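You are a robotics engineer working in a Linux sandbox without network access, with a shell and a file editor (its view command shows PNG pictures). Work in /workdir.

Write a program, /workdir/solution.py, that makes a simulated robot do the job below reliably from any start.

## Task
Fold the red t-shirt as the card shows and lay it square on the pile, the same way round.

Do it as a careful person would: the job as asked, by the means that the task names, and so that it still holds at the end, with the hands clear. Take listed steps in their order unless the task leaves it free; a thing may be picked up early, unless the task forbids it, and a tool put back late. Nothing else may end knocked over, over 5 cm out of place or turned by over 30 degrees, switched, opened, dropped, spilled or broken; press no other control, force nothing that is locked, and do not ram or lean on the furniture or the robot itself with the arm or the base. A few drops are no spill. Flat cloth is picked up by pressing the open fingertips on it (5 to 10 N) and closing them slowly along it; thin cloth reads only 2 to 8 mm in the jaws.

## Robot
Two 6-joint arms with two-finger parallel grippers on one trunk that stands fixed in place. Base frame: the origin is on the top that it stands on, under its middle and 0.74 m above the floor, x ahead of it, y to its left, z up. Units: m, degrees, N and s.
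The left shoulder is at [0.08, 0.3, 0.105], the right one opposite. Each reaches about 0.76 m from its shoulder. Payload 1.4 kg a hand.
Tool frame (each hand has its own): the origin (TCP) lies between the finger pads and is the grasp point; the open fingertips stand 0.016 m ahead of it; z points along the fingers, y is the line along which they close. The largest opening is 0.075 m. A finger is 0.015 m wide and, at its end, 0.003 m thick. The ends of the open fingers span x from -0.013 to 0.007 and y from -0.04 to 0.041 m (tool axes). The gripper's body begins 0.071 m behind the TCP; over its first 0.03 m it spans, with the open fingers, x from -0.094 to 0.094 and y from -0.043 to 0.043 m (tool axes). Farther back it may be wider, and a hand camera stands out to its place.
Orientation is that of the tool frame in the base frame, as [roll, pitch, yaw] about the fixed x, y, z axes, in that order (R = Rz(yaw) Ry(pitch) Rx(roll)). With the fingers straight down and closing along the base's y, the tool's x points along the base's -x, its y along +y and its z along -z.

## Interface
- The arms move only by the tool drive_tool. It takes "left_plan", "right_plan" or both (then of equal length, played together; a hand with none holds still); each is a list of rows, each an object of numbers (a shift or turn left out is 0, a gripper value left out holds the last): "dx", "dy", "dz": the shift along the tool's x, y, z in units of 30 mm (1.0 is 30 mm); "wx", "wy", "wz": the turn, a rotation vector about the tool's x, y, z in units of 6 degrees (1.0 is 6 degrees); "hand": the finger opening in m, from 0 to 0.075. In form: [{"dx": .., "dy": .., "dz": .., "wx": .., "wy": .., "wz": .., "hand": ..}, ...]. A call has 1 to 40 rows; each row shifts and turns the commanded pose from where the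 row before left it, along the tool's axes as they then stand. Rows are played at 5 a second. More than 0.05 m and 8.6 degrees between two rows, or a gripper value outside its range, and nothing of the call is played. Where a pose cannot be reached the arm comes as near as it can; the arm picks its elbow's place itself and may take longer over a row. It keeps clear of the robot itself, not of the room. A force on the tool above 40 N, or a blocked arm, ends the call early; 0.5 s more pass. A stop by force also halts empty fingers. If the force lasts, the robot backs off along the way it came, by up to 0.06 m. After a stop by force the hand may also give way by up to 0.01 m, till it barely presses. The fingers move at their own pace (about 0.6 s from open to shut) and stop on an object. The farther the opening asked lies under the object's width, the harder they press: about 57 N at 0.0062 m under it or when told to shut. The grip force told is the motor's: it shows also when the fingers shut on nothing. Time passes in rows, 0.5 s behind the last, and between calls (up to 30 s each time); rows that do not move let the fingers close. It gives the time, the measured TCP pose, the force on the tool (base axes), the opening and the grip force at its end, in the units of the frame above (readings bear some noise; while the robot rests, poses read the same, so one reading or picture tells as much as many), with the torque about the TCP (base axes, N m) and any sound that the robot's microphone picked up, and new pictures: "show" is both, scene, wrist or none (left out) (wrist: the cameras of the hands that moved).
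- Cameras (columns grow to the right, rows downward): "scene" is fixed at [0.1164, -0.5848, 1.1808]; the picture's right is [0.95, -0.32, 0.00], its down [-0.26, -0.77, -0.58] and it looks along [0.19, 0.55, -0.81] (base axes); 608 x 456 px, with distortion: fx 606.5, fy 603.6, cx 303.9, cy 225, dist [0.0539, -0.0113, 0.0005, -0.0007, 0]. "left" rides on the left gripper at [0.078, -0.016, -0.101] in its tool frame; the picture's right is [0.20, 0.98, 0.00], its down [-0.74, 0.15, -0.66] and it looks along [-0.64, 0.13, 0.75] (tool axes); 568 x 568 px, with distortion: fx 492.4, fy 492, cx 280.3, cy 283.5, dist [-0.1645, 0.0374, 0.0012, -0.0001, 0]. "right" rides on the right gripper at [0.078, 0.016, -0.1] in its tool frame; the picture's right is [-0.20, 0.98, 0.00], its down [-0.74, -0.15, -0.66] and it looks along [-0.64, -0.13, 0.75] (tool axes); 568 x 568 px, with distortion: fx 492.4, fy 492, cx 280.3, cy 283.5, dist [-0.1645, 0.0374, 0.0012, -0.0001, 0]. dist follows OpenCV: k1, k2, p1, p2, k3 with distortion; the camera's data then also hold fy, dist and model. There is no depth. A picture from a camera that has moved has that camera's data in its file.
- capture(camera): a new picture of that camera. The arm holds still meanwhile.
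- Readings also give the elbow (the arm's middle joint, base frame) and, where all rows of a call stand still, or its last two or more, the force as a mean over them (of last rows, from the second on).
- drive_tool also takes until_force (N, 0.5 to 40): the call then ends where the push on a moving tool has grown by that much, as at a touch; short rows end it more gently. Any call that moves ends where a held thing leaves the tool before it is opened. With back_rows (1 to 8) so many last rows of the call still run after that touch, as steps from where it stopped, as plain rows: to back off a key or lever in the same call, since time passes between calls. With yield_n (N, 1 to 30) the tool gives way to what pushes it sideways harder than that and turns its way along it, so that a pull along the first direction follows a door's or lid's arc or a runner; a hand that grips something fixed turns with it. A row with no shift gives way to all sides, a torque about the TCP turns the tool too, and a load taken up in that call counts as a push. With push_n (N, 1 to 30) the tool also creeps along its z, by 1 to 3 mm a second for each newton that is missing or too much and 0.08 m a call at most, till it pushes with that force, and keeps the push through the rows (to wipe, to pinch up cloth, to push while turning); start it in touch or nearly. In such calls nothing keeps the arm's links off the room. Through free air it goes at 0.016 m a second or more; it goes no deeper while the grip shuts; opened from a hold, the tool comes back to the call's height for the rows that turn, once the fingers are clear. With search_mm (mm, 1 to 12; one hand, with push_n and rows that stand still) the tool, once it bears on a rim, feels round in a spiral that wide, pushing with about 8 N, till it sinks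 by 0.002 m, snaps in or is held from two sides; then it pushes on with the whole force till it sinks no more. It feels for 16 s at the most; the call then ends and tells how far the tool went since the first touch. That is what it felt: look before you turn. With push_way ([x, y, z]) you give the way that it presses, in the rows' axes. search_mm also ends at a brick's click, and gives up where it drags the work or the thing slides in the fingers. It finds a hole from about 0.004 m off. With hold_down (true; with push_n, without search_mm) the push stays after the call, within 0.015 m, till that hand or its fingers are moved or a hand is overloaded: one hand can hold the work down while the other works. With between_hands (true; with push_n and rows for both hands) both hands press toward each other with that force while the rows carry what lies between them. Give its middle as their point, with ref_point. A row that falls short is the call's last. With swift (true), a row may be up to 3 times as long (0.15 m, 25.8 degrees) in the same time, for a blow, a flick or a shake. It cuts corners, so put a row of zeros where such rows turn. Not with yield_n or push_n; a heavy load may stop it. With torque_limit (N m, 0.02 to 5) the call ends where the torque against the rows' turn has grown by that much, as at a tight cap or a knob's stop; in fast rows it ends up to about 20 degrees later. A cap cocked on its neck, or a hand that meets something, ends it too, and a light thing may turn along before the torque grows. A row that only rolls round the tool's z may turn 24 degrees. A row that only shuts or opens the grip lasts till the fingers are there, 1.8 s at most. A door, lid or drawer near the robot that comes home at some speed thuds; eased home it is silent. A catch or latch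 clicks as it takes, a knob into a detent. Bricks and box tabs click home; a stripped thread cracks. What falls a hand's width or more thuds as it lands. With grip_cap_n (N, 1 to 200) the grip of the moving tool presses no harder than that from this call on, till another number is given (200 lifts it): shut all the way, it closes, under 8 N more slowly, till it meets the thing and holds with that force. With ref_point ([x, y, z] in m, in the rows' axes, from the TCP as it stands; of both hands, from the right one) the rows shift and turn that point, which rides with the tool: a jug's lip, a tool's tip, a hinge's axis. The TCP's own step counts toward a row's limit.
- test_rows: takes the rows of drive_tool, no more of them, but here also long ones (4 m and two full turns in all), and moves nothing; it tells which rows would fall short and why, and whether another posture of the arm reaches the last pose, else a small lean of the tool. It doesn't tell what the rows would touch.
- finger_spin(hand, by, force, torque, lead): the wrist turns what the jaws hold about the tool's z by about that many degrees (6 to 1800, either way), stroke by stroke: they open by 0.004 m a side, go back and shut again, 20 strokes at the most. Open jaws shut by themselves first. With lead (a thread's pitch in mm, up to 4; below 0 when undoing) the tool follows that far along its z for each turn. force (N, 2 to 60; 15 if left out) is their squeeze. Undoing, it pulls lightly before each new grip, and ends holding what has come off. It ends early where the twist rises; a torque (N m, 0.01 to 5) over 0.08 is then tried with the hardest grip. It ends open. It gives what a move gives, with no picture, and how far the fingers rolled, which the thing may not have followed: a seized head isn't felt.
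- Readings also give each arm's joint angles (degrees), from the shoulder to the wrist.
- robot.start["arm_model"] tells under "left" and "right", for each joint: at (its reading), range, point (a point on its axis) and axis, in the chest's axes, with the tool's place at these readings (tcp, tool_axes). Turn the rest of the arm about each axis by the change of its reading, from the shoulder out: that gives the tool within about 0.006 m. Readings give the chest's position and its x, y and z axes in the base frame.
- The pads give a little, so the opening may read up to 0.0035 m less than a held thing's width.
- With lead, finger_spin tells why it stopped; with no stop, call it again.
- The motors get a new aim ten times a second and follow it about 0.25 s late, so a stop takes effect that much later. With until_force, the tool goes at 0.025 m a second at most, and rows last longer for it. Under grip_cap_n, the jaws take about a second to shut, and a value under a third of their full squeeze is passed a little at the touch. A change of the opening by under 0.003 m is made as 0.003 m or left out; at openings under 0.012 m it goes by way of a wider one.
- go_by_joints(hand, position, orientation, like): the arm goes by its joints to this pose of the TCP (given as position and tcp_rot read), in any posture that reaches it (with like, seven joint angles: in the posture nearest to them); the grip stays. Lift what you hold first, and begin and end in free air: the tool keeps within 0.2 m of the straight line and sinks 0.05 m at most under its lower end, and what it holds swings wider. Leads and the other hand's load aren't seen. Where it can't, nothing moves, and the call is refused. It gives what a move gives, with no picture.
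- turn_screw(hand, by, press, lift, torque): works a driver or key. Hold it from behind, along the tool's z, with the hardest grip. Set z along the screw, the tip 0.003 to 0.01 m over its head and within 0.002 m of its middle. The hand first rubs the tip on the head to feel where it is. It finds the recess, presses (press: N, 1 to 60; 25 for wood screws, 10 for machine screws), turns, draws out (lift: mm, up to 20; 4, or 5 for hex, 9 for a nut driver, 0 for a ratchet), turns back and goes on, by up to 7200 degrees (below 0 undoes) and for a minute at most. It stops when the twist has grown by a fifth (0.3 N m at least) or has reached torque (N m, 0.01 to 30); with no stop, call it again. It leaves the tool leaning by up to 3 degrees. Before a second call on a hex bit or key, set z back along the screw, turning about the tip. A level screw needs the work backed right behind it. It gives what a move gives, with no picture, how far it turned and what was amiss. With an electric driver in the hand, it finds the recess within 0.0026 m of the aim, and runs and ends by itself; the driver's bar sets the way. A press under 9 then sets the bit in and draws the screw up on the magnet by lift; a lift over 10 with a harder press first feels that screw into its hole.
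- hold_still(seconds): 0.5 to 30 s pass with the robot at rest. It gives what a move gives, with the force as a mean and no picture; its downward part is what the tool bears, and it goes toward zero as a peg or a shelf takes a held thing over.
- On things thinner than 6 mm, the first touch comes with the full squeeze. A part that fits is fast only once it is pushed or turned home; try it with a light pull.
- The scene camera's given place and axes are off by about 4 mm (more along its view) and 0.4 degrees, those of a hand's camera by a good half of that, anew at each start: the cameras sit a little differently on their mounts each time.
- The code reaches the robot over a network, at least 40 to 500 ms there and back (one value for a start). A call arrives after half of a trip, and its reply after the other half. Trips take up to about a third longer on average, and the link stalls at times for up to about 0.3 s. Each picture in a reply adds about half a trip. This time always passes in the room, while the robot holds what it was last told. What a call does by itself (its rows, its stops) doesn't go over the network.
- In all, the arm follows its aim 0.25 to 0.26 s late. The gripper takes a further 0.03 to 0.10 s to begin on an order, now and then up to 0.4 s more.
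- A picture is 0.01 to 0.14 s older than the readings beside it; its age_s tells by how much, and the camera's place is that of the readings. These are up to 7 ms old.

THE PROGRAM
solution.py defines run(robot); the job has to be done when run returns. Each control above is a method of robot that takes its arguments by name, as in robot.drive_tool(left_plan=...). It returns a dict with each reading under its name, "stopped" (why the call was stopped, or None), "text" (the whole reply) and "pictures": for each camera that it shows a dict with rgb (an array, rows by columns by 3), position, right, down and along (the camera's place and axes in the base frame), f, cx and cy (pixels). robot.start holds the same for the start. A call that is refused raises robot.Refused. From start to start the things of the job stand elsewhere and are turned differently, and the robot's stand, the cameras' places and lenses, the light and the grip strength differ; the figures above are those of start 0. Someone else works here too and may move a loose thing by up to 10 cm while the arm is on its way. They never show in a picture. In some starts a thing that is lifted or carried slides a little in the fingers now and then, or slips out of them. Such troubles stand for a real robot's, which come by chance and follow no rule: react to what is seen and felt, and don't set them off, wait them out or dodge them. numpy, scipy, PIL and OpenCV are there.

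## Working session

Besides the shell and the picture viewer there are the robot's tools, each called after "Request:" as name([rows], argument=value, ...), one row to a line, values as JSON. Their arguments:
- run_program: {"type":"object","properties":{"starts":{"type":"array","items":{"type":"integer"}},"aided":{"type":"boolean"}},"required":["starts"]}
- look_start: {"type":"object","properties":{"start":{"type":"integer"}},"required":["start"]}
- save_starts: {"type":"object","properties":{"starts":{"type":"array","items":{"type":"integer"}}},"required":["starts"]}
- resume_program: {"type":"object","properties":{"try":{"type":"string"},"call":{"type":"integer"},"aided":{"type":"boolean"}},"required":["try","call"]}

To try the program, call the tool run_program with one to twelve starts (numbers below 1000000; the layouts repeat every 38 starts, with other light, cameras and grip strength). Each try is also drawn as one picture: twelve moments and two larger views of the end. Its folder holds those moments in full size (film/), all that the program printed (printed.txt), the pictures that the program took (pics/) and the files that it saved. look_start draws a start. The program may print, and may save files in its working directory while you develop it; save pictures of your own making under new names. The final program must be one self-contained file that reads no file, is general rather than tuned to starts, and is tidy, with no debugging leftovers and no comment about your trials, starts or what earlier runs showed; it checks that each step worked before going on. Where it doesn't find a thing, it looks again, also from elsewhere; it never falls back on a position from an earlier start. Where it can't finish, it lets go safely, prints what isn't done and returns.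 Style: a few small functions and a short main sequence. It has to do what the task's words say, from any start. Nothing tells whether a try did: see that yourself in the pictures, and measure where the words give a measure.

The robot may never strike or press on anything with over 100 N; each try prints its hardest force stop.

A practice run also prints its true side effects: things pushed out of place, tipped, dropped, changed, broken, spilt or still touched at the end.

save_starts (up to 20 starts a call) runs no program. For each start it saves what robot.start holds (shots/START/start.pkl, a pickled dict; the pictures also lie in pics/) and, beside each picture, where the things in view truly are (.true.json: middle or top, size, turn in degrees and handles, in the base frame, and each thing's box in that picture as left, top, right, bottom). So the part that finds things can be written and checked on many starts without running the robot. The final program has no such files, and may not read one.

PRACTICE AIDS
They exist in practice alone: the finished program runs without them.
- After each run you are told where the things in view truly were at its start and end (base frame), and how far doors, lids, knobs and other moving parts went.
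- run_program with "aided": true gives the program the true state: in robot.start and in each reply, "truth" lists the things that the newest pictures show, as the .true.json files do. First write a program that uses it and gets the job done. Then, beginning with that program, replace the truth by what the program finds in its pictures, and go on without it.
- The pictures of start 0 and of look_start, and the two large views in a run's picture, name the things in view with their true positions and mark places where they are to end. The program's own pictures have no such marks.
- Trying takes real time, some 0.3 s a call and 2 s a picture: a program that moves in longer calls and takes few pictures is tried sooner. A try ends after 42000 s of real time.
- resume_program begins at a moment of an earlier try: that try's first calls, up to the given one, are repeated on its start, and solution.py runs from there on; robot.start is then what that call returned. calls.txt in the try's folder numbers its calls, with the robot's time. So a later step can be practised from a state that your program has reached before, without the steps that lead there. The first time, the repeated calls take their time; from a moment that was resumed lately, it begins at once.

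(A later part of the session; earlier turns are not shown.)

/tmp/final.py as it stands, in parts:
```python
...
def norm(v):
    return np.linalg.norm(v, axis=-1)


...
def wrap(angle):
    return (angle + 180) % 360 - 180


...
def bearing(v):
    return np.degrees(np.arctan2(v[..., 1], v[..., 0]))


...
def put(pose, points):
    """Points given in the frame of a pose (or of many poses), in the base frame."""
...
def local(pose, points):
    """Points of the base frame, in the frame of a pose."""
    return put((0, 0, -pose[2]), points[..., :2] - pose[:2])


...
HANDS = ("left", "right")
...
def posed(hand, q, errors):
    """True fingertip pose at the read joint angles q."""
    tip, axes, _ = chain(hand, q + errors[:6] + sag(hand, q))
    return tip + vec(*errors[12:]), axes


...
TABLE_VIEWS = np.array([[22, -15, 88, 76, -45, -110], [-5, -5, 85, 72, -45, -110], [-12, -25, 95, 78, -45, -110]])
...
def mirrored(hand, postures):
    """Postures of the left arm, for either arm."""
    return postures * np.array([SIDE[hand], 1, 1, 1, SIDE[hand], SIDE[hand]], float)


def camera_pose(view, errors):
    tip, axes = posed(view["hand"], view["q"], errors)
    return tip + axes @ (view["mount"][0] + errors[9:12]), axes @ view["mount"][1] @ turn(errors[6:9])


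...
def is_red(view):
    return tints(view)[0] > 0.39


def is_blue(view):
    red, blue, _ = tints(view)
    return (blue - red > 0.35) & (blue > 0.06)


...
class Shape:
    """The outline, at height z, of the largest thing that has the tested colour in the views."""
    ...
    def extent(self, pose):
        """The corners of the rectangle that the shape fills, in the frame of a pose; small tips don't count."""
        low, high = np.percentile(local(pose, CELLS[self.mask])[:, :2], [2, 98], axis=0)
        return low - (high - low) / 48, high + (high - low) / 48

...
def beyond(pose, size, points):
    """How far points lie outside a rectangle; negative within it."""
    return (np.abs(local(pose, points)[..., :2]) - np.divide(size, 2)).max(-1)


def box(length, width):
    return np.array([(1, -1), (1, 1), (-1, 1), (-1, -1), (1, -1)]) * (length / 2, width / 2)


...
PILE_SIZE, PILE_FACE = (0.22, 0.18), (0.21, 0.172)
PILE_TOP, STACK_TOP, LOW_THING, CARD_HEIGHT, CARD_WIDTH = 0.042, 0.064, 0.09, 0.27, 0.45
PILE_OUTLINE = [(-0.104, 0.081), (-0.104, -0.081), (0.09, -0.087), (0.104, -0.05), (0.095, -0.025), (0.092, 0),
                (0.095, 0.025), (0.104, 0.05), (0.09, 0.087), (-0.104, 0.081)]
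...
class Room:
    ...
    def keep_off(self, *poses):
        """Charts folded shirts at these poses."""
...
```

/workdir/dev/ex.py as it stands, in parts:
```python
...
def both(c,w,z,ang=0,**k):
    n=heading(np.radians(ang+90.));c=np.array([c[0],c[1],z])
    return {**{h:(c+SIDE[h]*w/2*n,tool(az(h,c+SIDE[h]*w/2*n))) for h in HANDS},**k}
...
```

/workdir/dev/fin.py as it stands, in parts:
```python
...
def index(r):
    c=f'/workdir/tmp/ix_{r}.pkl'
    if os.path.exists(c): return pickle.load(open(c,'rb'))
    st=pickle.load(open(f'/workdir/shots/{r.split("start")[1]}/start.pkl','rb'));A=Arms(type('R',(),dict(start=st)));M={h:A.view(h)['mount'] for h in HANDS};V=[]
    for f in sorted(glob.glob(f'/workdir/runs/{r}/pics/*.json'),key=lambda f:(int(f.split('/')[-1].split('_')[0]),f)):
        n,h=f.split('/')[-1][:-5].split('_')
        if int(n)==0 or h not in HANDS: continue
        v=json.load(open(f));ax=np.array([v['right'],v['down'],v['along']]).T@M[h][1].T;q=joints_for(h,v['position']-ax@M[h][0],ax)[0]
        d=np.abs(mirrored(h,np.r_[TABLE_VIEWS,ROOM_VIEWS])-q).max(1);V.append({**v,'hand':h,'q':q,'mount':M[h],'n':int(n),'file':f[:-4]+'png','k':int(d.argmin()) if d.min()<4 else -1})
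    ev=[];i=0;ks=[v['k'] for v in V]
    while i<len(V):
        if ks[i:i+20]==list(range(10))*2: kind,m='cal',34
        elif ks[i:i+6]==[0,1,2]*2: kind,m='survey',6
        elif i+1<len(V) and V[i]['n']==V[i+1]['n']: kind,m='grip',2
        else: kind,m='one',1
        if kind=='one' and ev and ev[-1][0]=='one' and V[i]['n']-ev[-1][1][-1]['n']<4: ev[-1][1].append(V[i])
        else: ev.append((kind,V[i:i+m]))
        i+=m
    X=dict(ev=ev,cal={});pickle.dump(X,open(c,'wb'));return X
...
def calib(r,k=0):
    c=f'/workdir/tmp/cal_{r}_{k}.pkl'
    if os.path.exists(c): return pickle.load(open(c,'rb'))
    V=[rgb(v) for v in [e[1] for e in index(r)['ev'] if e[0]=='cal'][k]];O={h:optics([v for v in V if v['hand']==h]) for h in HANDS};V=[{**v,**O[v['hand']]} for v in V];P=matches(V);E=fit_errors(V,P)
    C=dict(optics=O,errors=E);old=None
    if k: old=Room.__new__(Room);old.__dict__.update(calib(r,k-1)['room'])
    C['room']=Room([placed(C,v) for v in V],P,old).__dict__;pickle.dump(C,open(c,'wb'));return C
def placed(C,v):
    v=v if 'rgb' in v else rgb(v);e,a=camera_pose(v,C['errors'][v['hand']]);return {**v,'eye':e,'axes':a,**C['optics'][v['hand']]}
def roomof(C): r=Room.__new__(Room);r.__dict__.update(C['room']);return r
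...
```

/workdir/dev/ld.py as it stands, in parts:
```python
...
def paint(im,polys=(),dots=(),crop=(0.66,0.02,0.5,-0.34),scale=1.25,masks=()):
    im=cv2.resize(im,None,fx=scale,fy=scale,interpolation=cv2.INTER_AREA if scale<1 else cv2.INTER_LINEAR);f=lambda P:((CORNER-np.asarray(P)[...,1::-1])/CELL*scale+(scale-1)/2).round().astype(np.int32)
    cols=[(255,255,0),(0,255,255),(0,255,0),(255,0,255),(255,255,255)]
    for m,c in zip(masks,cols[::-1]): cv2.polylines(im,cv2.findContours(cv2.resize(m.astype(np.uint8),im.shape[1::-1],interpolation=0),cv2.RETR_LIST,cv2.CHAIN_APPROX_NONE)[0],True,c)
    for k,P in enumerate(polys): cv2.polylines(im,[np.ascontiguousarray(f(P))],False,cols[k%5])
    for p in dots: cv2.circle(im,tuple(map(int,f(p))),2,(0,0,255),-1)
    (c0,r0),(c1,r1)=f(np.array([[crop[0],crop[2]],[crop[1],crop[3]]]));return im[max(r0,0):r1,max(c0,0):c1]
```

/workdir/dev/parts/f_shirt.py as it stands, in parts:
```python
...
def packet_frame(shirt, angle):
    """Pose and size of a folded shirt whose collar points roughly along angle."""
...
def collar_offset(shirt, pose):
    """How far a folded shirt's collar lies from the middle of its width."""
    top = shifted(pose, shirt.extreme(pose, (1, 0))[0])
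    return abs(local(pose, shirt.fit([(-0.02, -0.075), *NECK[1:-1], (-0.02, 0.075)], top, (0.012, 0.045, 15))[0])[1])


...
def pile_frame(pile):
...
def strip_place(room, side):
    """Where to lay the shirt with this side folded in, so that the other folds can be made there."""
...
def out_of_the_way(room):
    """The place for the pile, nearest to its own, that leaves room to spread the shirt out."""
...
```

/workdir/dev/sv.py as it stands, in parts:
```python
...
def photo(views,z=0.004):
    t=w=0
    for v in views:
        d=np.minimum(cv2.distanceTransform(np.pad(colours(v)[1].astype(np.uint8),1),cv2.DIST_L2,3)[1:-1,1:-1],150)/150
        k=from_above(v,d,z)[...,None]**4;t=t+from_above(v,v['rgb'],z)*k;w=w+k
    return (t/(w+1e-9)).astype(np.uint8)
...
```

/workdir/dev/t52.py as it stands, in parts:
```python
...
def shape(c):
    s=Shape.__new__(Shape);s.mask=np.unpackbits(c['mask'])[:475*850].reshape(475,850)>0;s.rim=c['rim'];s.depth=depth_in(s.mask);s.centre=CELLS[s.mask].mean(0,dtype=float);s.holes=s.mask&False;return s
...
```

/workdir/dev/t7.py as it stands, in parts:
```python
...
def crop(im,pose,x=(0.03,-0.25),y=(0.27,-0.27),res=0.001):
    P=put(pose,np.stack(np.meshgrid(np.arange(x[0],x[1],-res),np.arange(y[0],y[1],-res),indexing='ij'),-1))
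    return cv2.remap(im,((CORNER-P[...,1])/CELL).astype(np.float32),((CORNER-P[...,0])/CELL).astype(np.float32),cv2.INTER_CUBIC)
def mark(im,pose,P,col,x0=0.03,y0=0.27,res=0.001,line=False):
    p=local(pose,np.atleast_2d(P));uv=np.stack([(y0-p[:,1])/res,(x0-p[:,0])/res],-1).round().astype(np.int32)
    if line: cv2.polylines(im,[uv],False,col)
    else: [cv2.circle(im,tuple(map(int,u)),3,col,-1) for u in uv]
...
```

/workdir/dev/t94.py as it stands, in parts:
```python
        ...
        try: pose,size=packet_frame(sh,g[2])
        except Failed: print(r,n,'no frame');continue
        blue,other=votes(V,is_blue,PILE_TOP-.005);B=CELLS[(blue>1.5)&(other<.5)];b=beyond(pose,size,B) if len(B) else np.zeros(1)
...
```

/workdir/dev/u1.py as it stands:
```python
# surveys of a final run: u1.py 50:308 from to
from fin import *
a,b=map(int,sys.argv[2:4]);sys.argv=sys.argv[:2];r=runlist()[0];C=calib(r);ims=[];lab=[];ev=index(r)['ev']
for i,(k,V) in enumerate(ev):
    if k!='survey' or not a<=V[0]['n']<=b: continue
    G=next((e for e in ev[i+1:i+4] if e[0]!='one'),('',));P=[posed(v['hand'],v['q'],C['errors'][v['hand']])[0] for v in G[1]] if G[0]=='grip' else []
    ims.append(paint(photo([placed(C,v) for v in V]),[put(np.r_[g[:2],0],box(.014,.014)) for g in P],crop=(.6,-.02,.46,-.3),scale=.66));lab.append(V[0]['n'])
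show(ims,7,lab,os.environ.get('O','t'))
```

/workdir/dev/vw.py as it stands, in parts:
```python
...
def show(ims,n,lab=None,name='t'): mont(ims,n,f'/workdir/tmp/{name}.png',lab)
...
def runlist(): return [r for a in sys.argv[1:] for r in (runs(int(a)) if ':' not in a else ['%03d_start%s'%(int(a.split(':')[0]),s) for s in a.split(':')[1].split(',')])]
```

View /workdir/tmp/t.png

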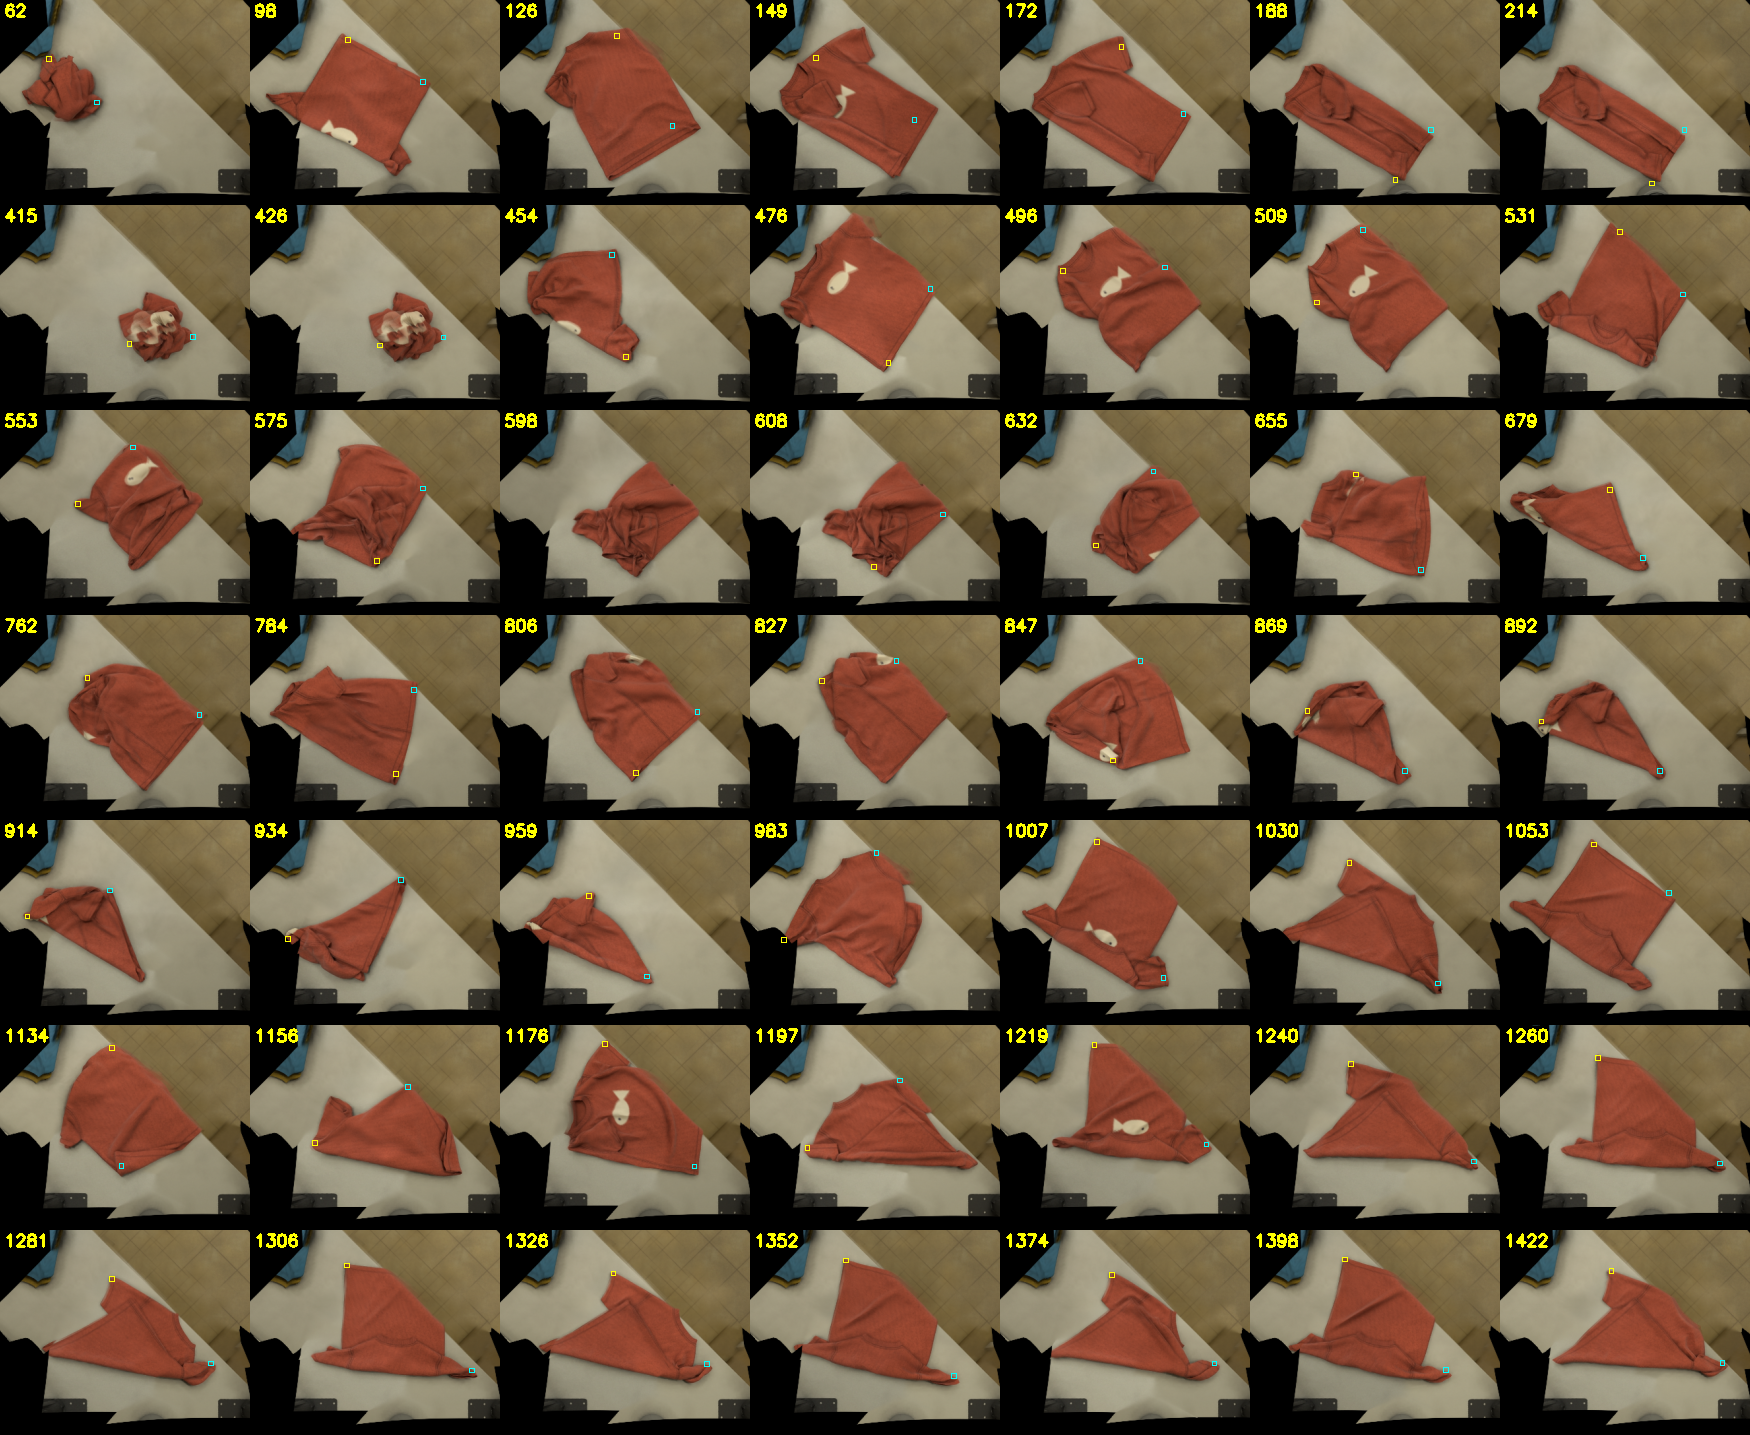

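```bash
cd /workdir/dev; sed -i 's/if d.min()<4 else/if d.min()<9 else/' fin.py; rm /workdir/tmp/ix_050*; cat > u2.py <<'E'
from fin import *
r=runlist()[0];ev=index(r)['ev'];ims=[];lab=[]
for k,V in enumerate([e[1] for e in ev if e[0]=='cal'][:5]):
    C=calib(r,k);room=roomof(C);im=photo([placed(C,v) for v in V[:20]]);im=(im*np.where(room.free,1,.55)[...,None]).astype(np.uint8);im[...,2]=np.clip(im[...,2]+(room.fixed>0)*60+room.fixed*400,0,255)
    ims.append(paint(im,crop=(.8,-.08,.8,-.45),scale=.56,masks=[room.free]));lab.append('%s %d'%(r[-3:],V[0]['n']));print(r,k,*[(C['errors'][h][[0,3,4,5,12,13]]*[1,1,1,1,1e3,1e3]).round(1) for h in HANDS])
show(ims,5,lab,'r'+r[-3:])
for V in [e[1] for e in ev if e[0]=='survey'][::8]: print(V[0]['n'],*[(v['q']-mirrored(v['hand'],TABLE_VIEWS)[1]).round(1) for v in V[1::3]])
E
export OMP_NUM_THREADS=1 OPENBLAS_NUM_THREADS=1; (python u2.py 50:305 > /tmp/a.txt 2>&1 & python u2.py 50:308; wait); cat /tmp/a.txt; python -c "
import cv2,numpy as np;cv2.imwrite('/workdir/tmp/t.png',np.vstack([cv2.imread('/workdir/tmp/r%d.png'%s) for s in (308,305)]))"
```

```text
050_start308 0 [ 0.   2.2  0.   1.2  8.  -0.4] [ 0.3 -1.4 -0.5 -1.6 -8.   0.4]
050_start308 1 [ 0.1  2.1  0.3  1.1  7.4 -0.6] [ 0.2 -1.9 -0.1 -1.8 -7.4  0.6]
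050_start308 2 [ 0.1  2.3  0.2  1.3  8.6 -2. ] [ 0.2 -1.7 -0.3 -1.8 -8.6  2. ]
050_start308 3 [ 0.1  2.3  0.1  1.3  9.2 -1.5] [ 0.3 -1.9 -0.5 -1.8 -9.1  1.5]
050_start308 4 [0.2 1.9 0.2 1.1 8.9 0.9] [ 0.1 -2.  -0.4 -1.6 -8.9 -0.9]
62 [-0.4  0.9 -0.2 -0.9 -0.3 -0.9] [ 0.2  0.4  0.2 -0.4  0.9  0.4]
426 [ 0.  -0.6  2.  -1.2 -0.7 -0.5] [ 0.1 -0.1  0.4 -0.4  1.1  0.2]
598 [ 0.5  0.5  0.5 -0.7 -0.2 -0.4] [-0.2  0.9 -0.2 -0.5  1.3  0.4]
827 [ 0.5  0.1  1.3 -1.3 -0.3 -1. ] [-0.3  0.3  1.6 -1.6  0.9  0.7]
1007 [ 1.1  1.   1.1 -1.1 -0.1 -0.3] [-0.8  2.  -0.5 -1.1  0.8  0.8]
1240 [ 1.   1.3  1.  -1.7 -0.3 -0.8] [-1.5  2.2  0.3 -1.9  0.8  0.4]
1422 [ 0.4  0.8  1.1 -2.3 -0.3 -1.7] [-1.2  2.3  0.2 -2.   0.6  1.5]
1681 [ 0.5  0.5  2.4 -1.9 -0.2 -0.1] [-1.5  3.  -0.3 -1.8  0.7  1.9]
1931 [ 0.8  1.7  1.4 -2.  -0.3  0.1] [-1.9  4.4 -1.4 -2.1  1.1  1.9]
2082 [ 0.4  1.6  1.7 -2.6 -0.1 -0.7] [-1.5  4.1 -0.6 -2.5  0.8  3. ]
2298 [ 0.1  1.  -0.5 -0.1 -0.2 -0.5] [-0.2  0.2  0.8 -0.3  1.3 -0.2]
2495 [-0.4  0.6  0.1 -0.8  0.  -1.4] [-0.  -0.2  1.4 -0.9  1.1 -0.2]
050_start305 0 [ 0.4  0.9 -3.3 -1.   3.3  2.6] [-0.3  0.9 -0.4  0.4 -3.2 -2.6]
050_start305 1 [ 0.5  1.2 -3.  -1.1  1.3  1.1] [-0.5  1.1  0.1  0.1 -1.3 -1.1]
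050_start305 2 [ 0.7  1.  -3.3 -1.   4.2  6.6] [-0.5  0.8 -0.5  0.2 -4.2 -6.6]
050_start305 3 [ 0.4  1.2 -3.1 -0.7  3.9  2.2] [-0.3  0.8 -0.4  0.1 -3.9 -2.1]
050_start305 4 [ 0.4  1.  -3.2 -0.9  3.9  2.2] [-0.3  0.7 -0.5  0.3 -4.  -2.2]
85 [-0.1 -0.   0.5 -0.2 -1.3 -0.1] [-0.1  0.3  0.6 -0.7  0.7  0.4]
491 [ 0.2  1.3 -0.3 -0.1 -1.1 -0.7] [-0.1  0.6  0.7 -0.9  0.8  0.8]
882 [-0.6  1.4  0.3 -2.  -0.6 -2.2] [ 0.1  0.5  1.5 -2.2  0.3  1.5]
1060 [ 0.1  1.5  0.1 -1.8 -0.7 -1.7] [-0.1  1.1  0.8 -2.2  0.3  2.1]
1292 [-0.3  1.6  0.9 -2.3 -0.8 -1.1] [-0.8  1.9  0.7 -2.5  0.8  1.8]
1525 [-0.3  2.2  0.3 -2.8 -0.4 -1.6] [-1.1  2.1  0.6 -2.4  1.   1.8]
1866 [-1.   2.5  0.2 -2.4 -0.9 -0.1] [-1.1  2.2  0.3 -2.5  0.5  2.1]
2244 [-1.2  2.2  1.6 -3.8 -0.5 -1.1] [-1.1  1.9  1.6 -3.8  0.6  3. ]
2397 [-0.3  0.5  0.  -0.6 -0.9 -0.6] [-1.1  2.6  0.7 -3.8  0.6  3. ]
```

View /workdir/tmp/t.png

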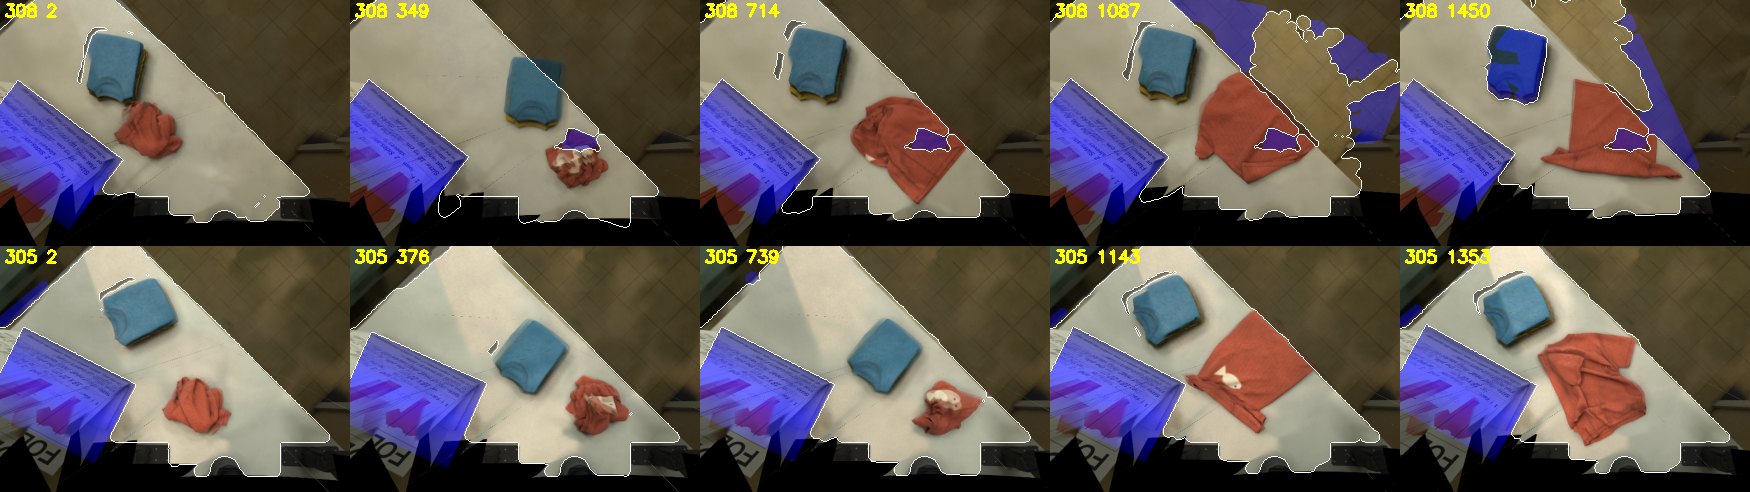

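```bash
cd /workdir/dev; cat > u3.py <<'E'
# packet before the flip and on the pile, per attempt
from fin import *
ims=[];lab=[]
for r in runlist():
    C=calib(r);ev=index(r)['ev'];tip=lambda v:posed(v['hand'],v['q'],C['errors'][v['hand']])[0]
    for i,(k,G) in enumerate(ev):
        if k!='grip' or ev[i-1][0]!='one' or sum(len(e[1]) for e in ev[i-2:i] if e[0]=='one')<10: continue
        after=[]
        for e in ev[i+1:]:
            if e[0]!='one': break
            after+=e[1]
        if not after: continue
        P=[tip(v) for v in G];V=[placed(C,v) for v in ev[i-1][1][-3:]];sh=Shape(V,is_red,.012,.1);g=np.r_[sh.centre[:2],bearing(sh.centre-np.mean(P,0))];half=.15
        def add(V,z,g,t,pw=4,rim=None):
            im=crop(photo(V,z,pw),g,(half,-half),(half*.9,-half*.9),.0011);mark(im,g,put(g,box(.22,.18)),(0,255,255),half,half*.9,.0011,line=True);ims.append(im);lab.append('%s %d %s'%(r[-3:],V[0]['n'],t))
        add(V,.012,g,'');o=[r[-3:],G[0]['n']]
        try: o+=['before',(packet_frame(sh,g[2])[1]*1e3).round()]
        except Failed: pass
        B=[v for e in ev[i-2:i] if e[0]=='one' for v in e[1]][-11:-3];pile=pile_frame(Shape([placed(C,v) for v in B],is_blue,.035,1));V=[placed(C,v) for v in after[:3]]
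        try: p,s=packet_frame(Shape(V,is_red,.054,.1),pile[2]);o+=['after',(s*1e3).round(),'rel',(local(pile,p)[:2]*1e3).round(),round(wrap(p-pile)[2])]
        except Failed: o+=['no frame']
        eye=lambda v:camera_pose(v,C['errors'][v['hand']])[0]
        low=[.285<eye(v)[2]<.39 and norm((eye(v)-pile)[:2])<.2 for v in after];sets=[];j=3
        while j+8<=len(after):
            if all(low[j:j+8]) and after[j+7]['n']-after[j]['n']<16: sets.append(after[j:j+8]);j+=8
            else: j+=1
        if sets:
            V=[placed(C,v) for v in sets[-1]];sh=Shape(V,is_red,STACK_TOP,9);both=Shape(V,lambda v:is_red(v)|is_blue(v),STACK_TOP,9)
            try:
                pose,size=packet_frame(sh,pile[2]);o+=['size',(size*1e3).round(),'out %d collar %d bound %d'%(beyond(pose,size,sh.rim).max()*1e3,collar_offset(Shape(V,is_red,PILE_TOP,1),pose)*1e3,1e3*(np.abs(both.extent(pose))-np.divide(PILE_FACE,2)+np.abs(size-PILE_SIZE)/2).max())]
            except Failed: o+=['failed']
        add(V,STACK_TOP,pile,'over'*bool(sets),12);print(*o)
show(ims,6,lab,os.environ.get('O','t'))
E
export OMP_NUM_THREADS=1 OPENBLAS_NUM_THREADS=1; (O=u python u3.py 50:305,308,311,312 > /tmp/a.txt 2>&1 & python u1.py 50:305 0 1790; wait); cat /tmp/a.txt
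```

```text
305 298 before [203. 172.] after [218. 156.] rel [ 7. -1.] -1 size [226. 166.] out 7 collar 12 bound 13
305 655 before [218. 173.] after [231. 168.] rel [-6.  2.] -1 size [238. 177.] out 5 collar 7 bound 23
305 1692 before [199. 208.] after [204. 208.] rel [-23.   1.] 4
305 2069 before [218. 181.] no frame size [240. 183.] out 7 collar 0 bound 24
305 2514 before [199. 173.] after [215. 162.] rel [ 6. 10.] 10 size [226. 169.] out 7 collar 13 bound 21
308 308 before [206. 177.] after [205. 169.] rel [ 3. 13.] -1
311 276 before [210. 187.] after [223. 203.] rel [9. 1.] 3 size [228. 207.] out 12 collar 1 bound 30
311 696 before [200. 172.] after [225. 169.] rel [-16.  10.] 6 size [220. 172.] out 7 collar 6 bound 14
312 297 before [204. 182.] after [212. 194.] rel [ 9. -2.] -1 size [216. 202.] out 7 collar 23 bound 26
312 681 before [213. 177.] after [247. 200.] rel [-5.  0.] 1 size [242. 181.] out 8 collar 4 bound 26
312 1135 before [207. 175.] after [225. 173.] rel [ 6. 10.] 0 size [234. 181.] out 7 collar 3 bound 18
```

View /workdir/tmp/t.png

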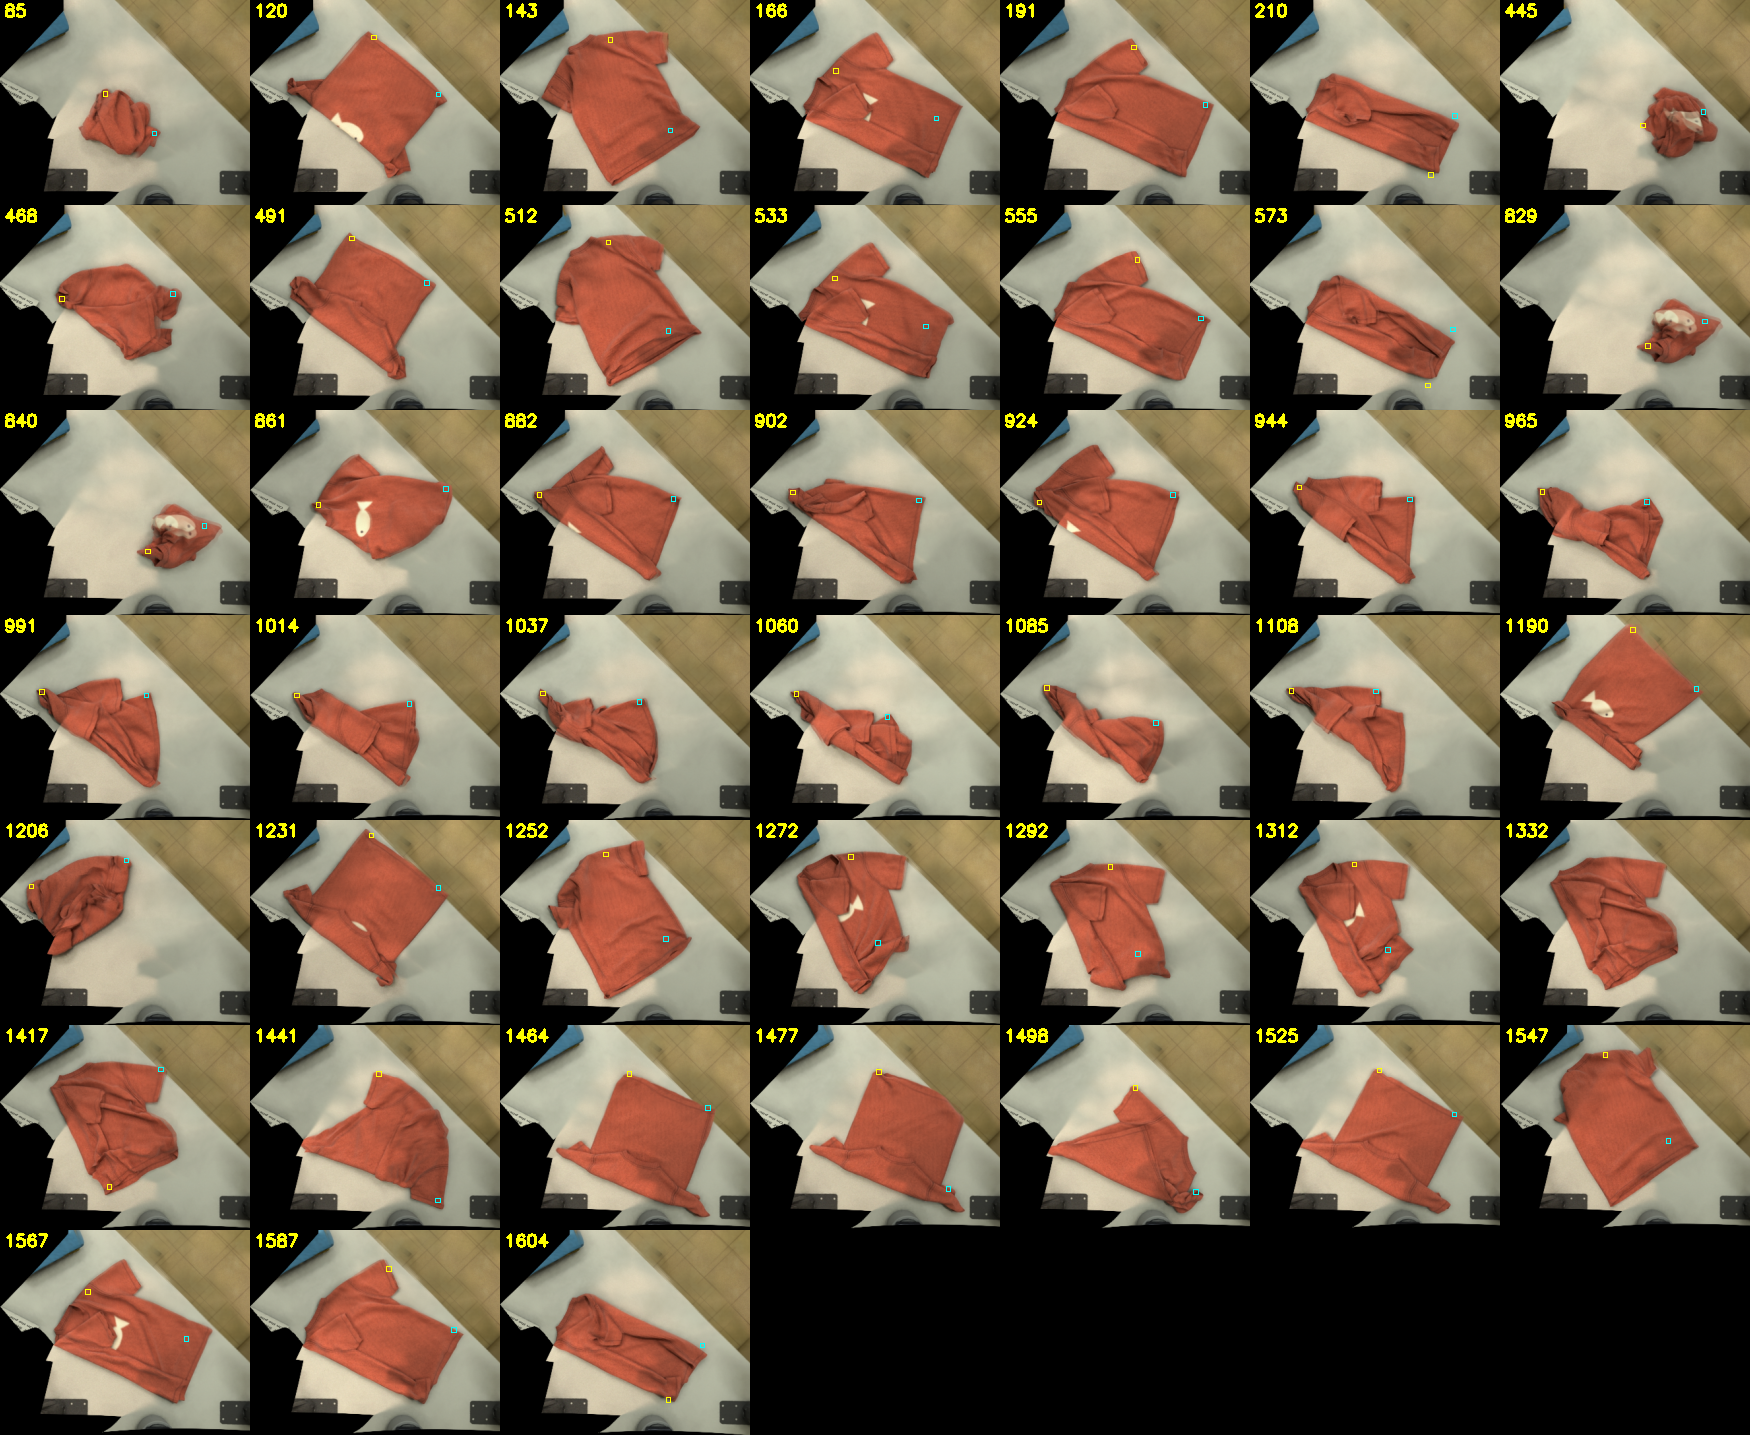

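View /workdir/tmp/u.png

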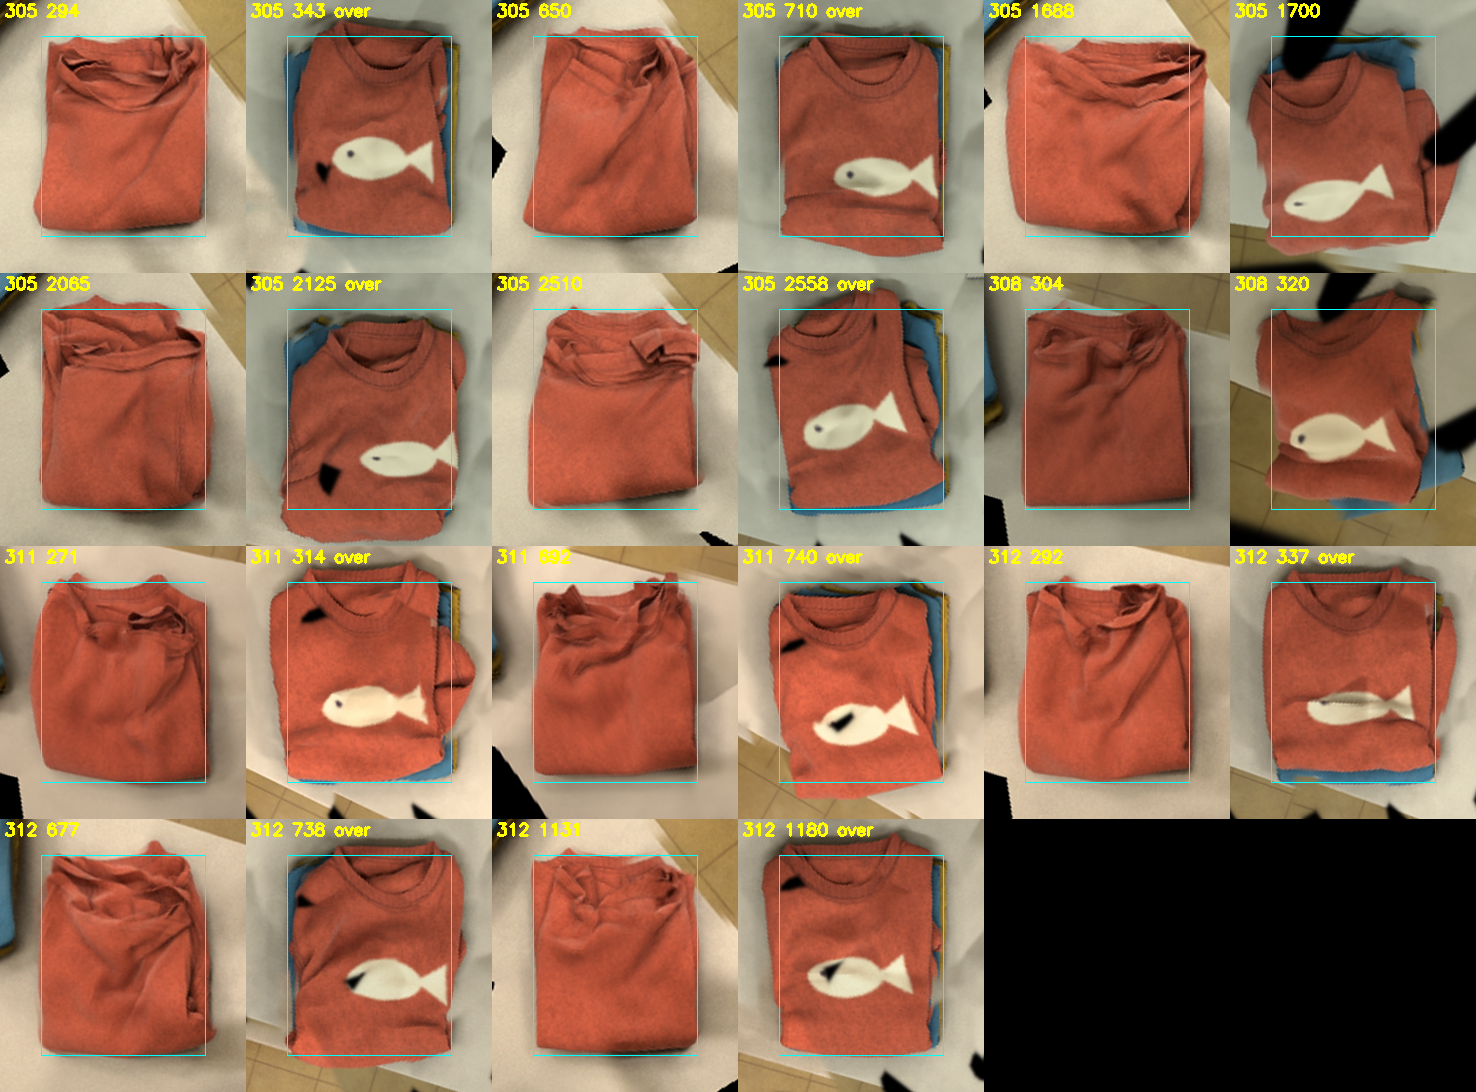

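```bash
cd /workdir/dev; cat > u4.py <<'E'
from fin import *
r='050_start308';C=calib(r);ev=index(r)['ev'];A=[v for e in ev for v in e[1] if 225<v['n']<345];print([(v['n'],v['hand'][0]) for v in A]);ims=[];lab=[]
for a,b in ((262,286),(287,303),(315,325)):
    V=[placed(C,v) for v in A if a<=v['n']<=b]
    try: p=pile_frame(Shape(V,is_blue,.035,1));print(a,p.round(3));P=[put(p,PILE_OUTLINE)]
    except Failed: P=[]
    ims.append(paint(photo(V,.035),P,crop=(.62,.05,.36,-.25),scale=1.3));lab.append(a)
show(ims,3,lab,'u')
for r in ('050_start305',):
  for k in (0,3):
    room=roomof(calib(r,k));room.home=np.array([.556,.303,116.]);room.keep_off();room.pile=out_of_the_way(room);room.keep_off(room.pile);print(k,room.pile,[(round(c,1),p.round(2)) for c,p in (strip_place(room,s) for s in (1,-1))])
E
export OMP_NUM_THREADS=1 OPENBLAS_NUM_THREADS=1; (python u4.py > /tmp/a.txt 2>&1 & python u1.py 50:306 0 1790; wait); cat /tmp/a.txt; python -c "
import cv2,numpy as np;a,b=[cv2.imread('/workdir/tmp/%s.png'%s) for s in 'tu'];b=np.pad(b,((0,0),(0,a.shape[1]-b.shape[1]),(0,0)));cv2.imwrite('/workdir/tmp/t.png',np.vstack([a,b]))"
```

```text
[(237, 'l'), (238, 'l'), (239, 'l'), (242, 'l'), (243, 'l'), (244, 'l'), (246, 'l'), (248, 'l'), (262, 'r'), (263, 'r'), (264, 'r'), (266, 'l'), (268, 'l'), (269, 'l'), (271, 'l'), (284, 'l'), (286, 'l'), (287, 'l'), (289, 'l'), (290, 'l'), (291, 'l'), (293, 'l'), (294, 'l'), (295, 'l'), (296, 'l'), (297, 'l'), (298, 'l'), (299, 'l'), (300, 'l'), (304, 'r'), (305, 'r'), (306, 'r'), (308, 'l'), (308, 'r'), (320, 'l'), (321, 'l'), (322, 'l'), (326, 'l'), (327, 'l'), (328, 'l'), (330, 'l'), (332, 'l'), (339, 'l'), (340, 'l'), (341, 'l'), (343, 'l')]
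262 [  0.553   0.37  166.126]
287 [4.37000e-01 1.32000e-01 1.60036e+02]
0 [  0.536   0.363 116.   ] [(np.float64(47.2), array([ 0.31,  0.27, 75.  ])), (np.float64(95.6), array([ 1.0e-01, -1.0e-02, -1.5e+02]))]
3 [  0.576   0.343 116.   ] [(np.float64(69.7), array([ 0.34,  0.29, 67.5 ])), (np.float64(91.3), array([ 1.0e-01, -1.0e-02, -1.5e+02]))]
```

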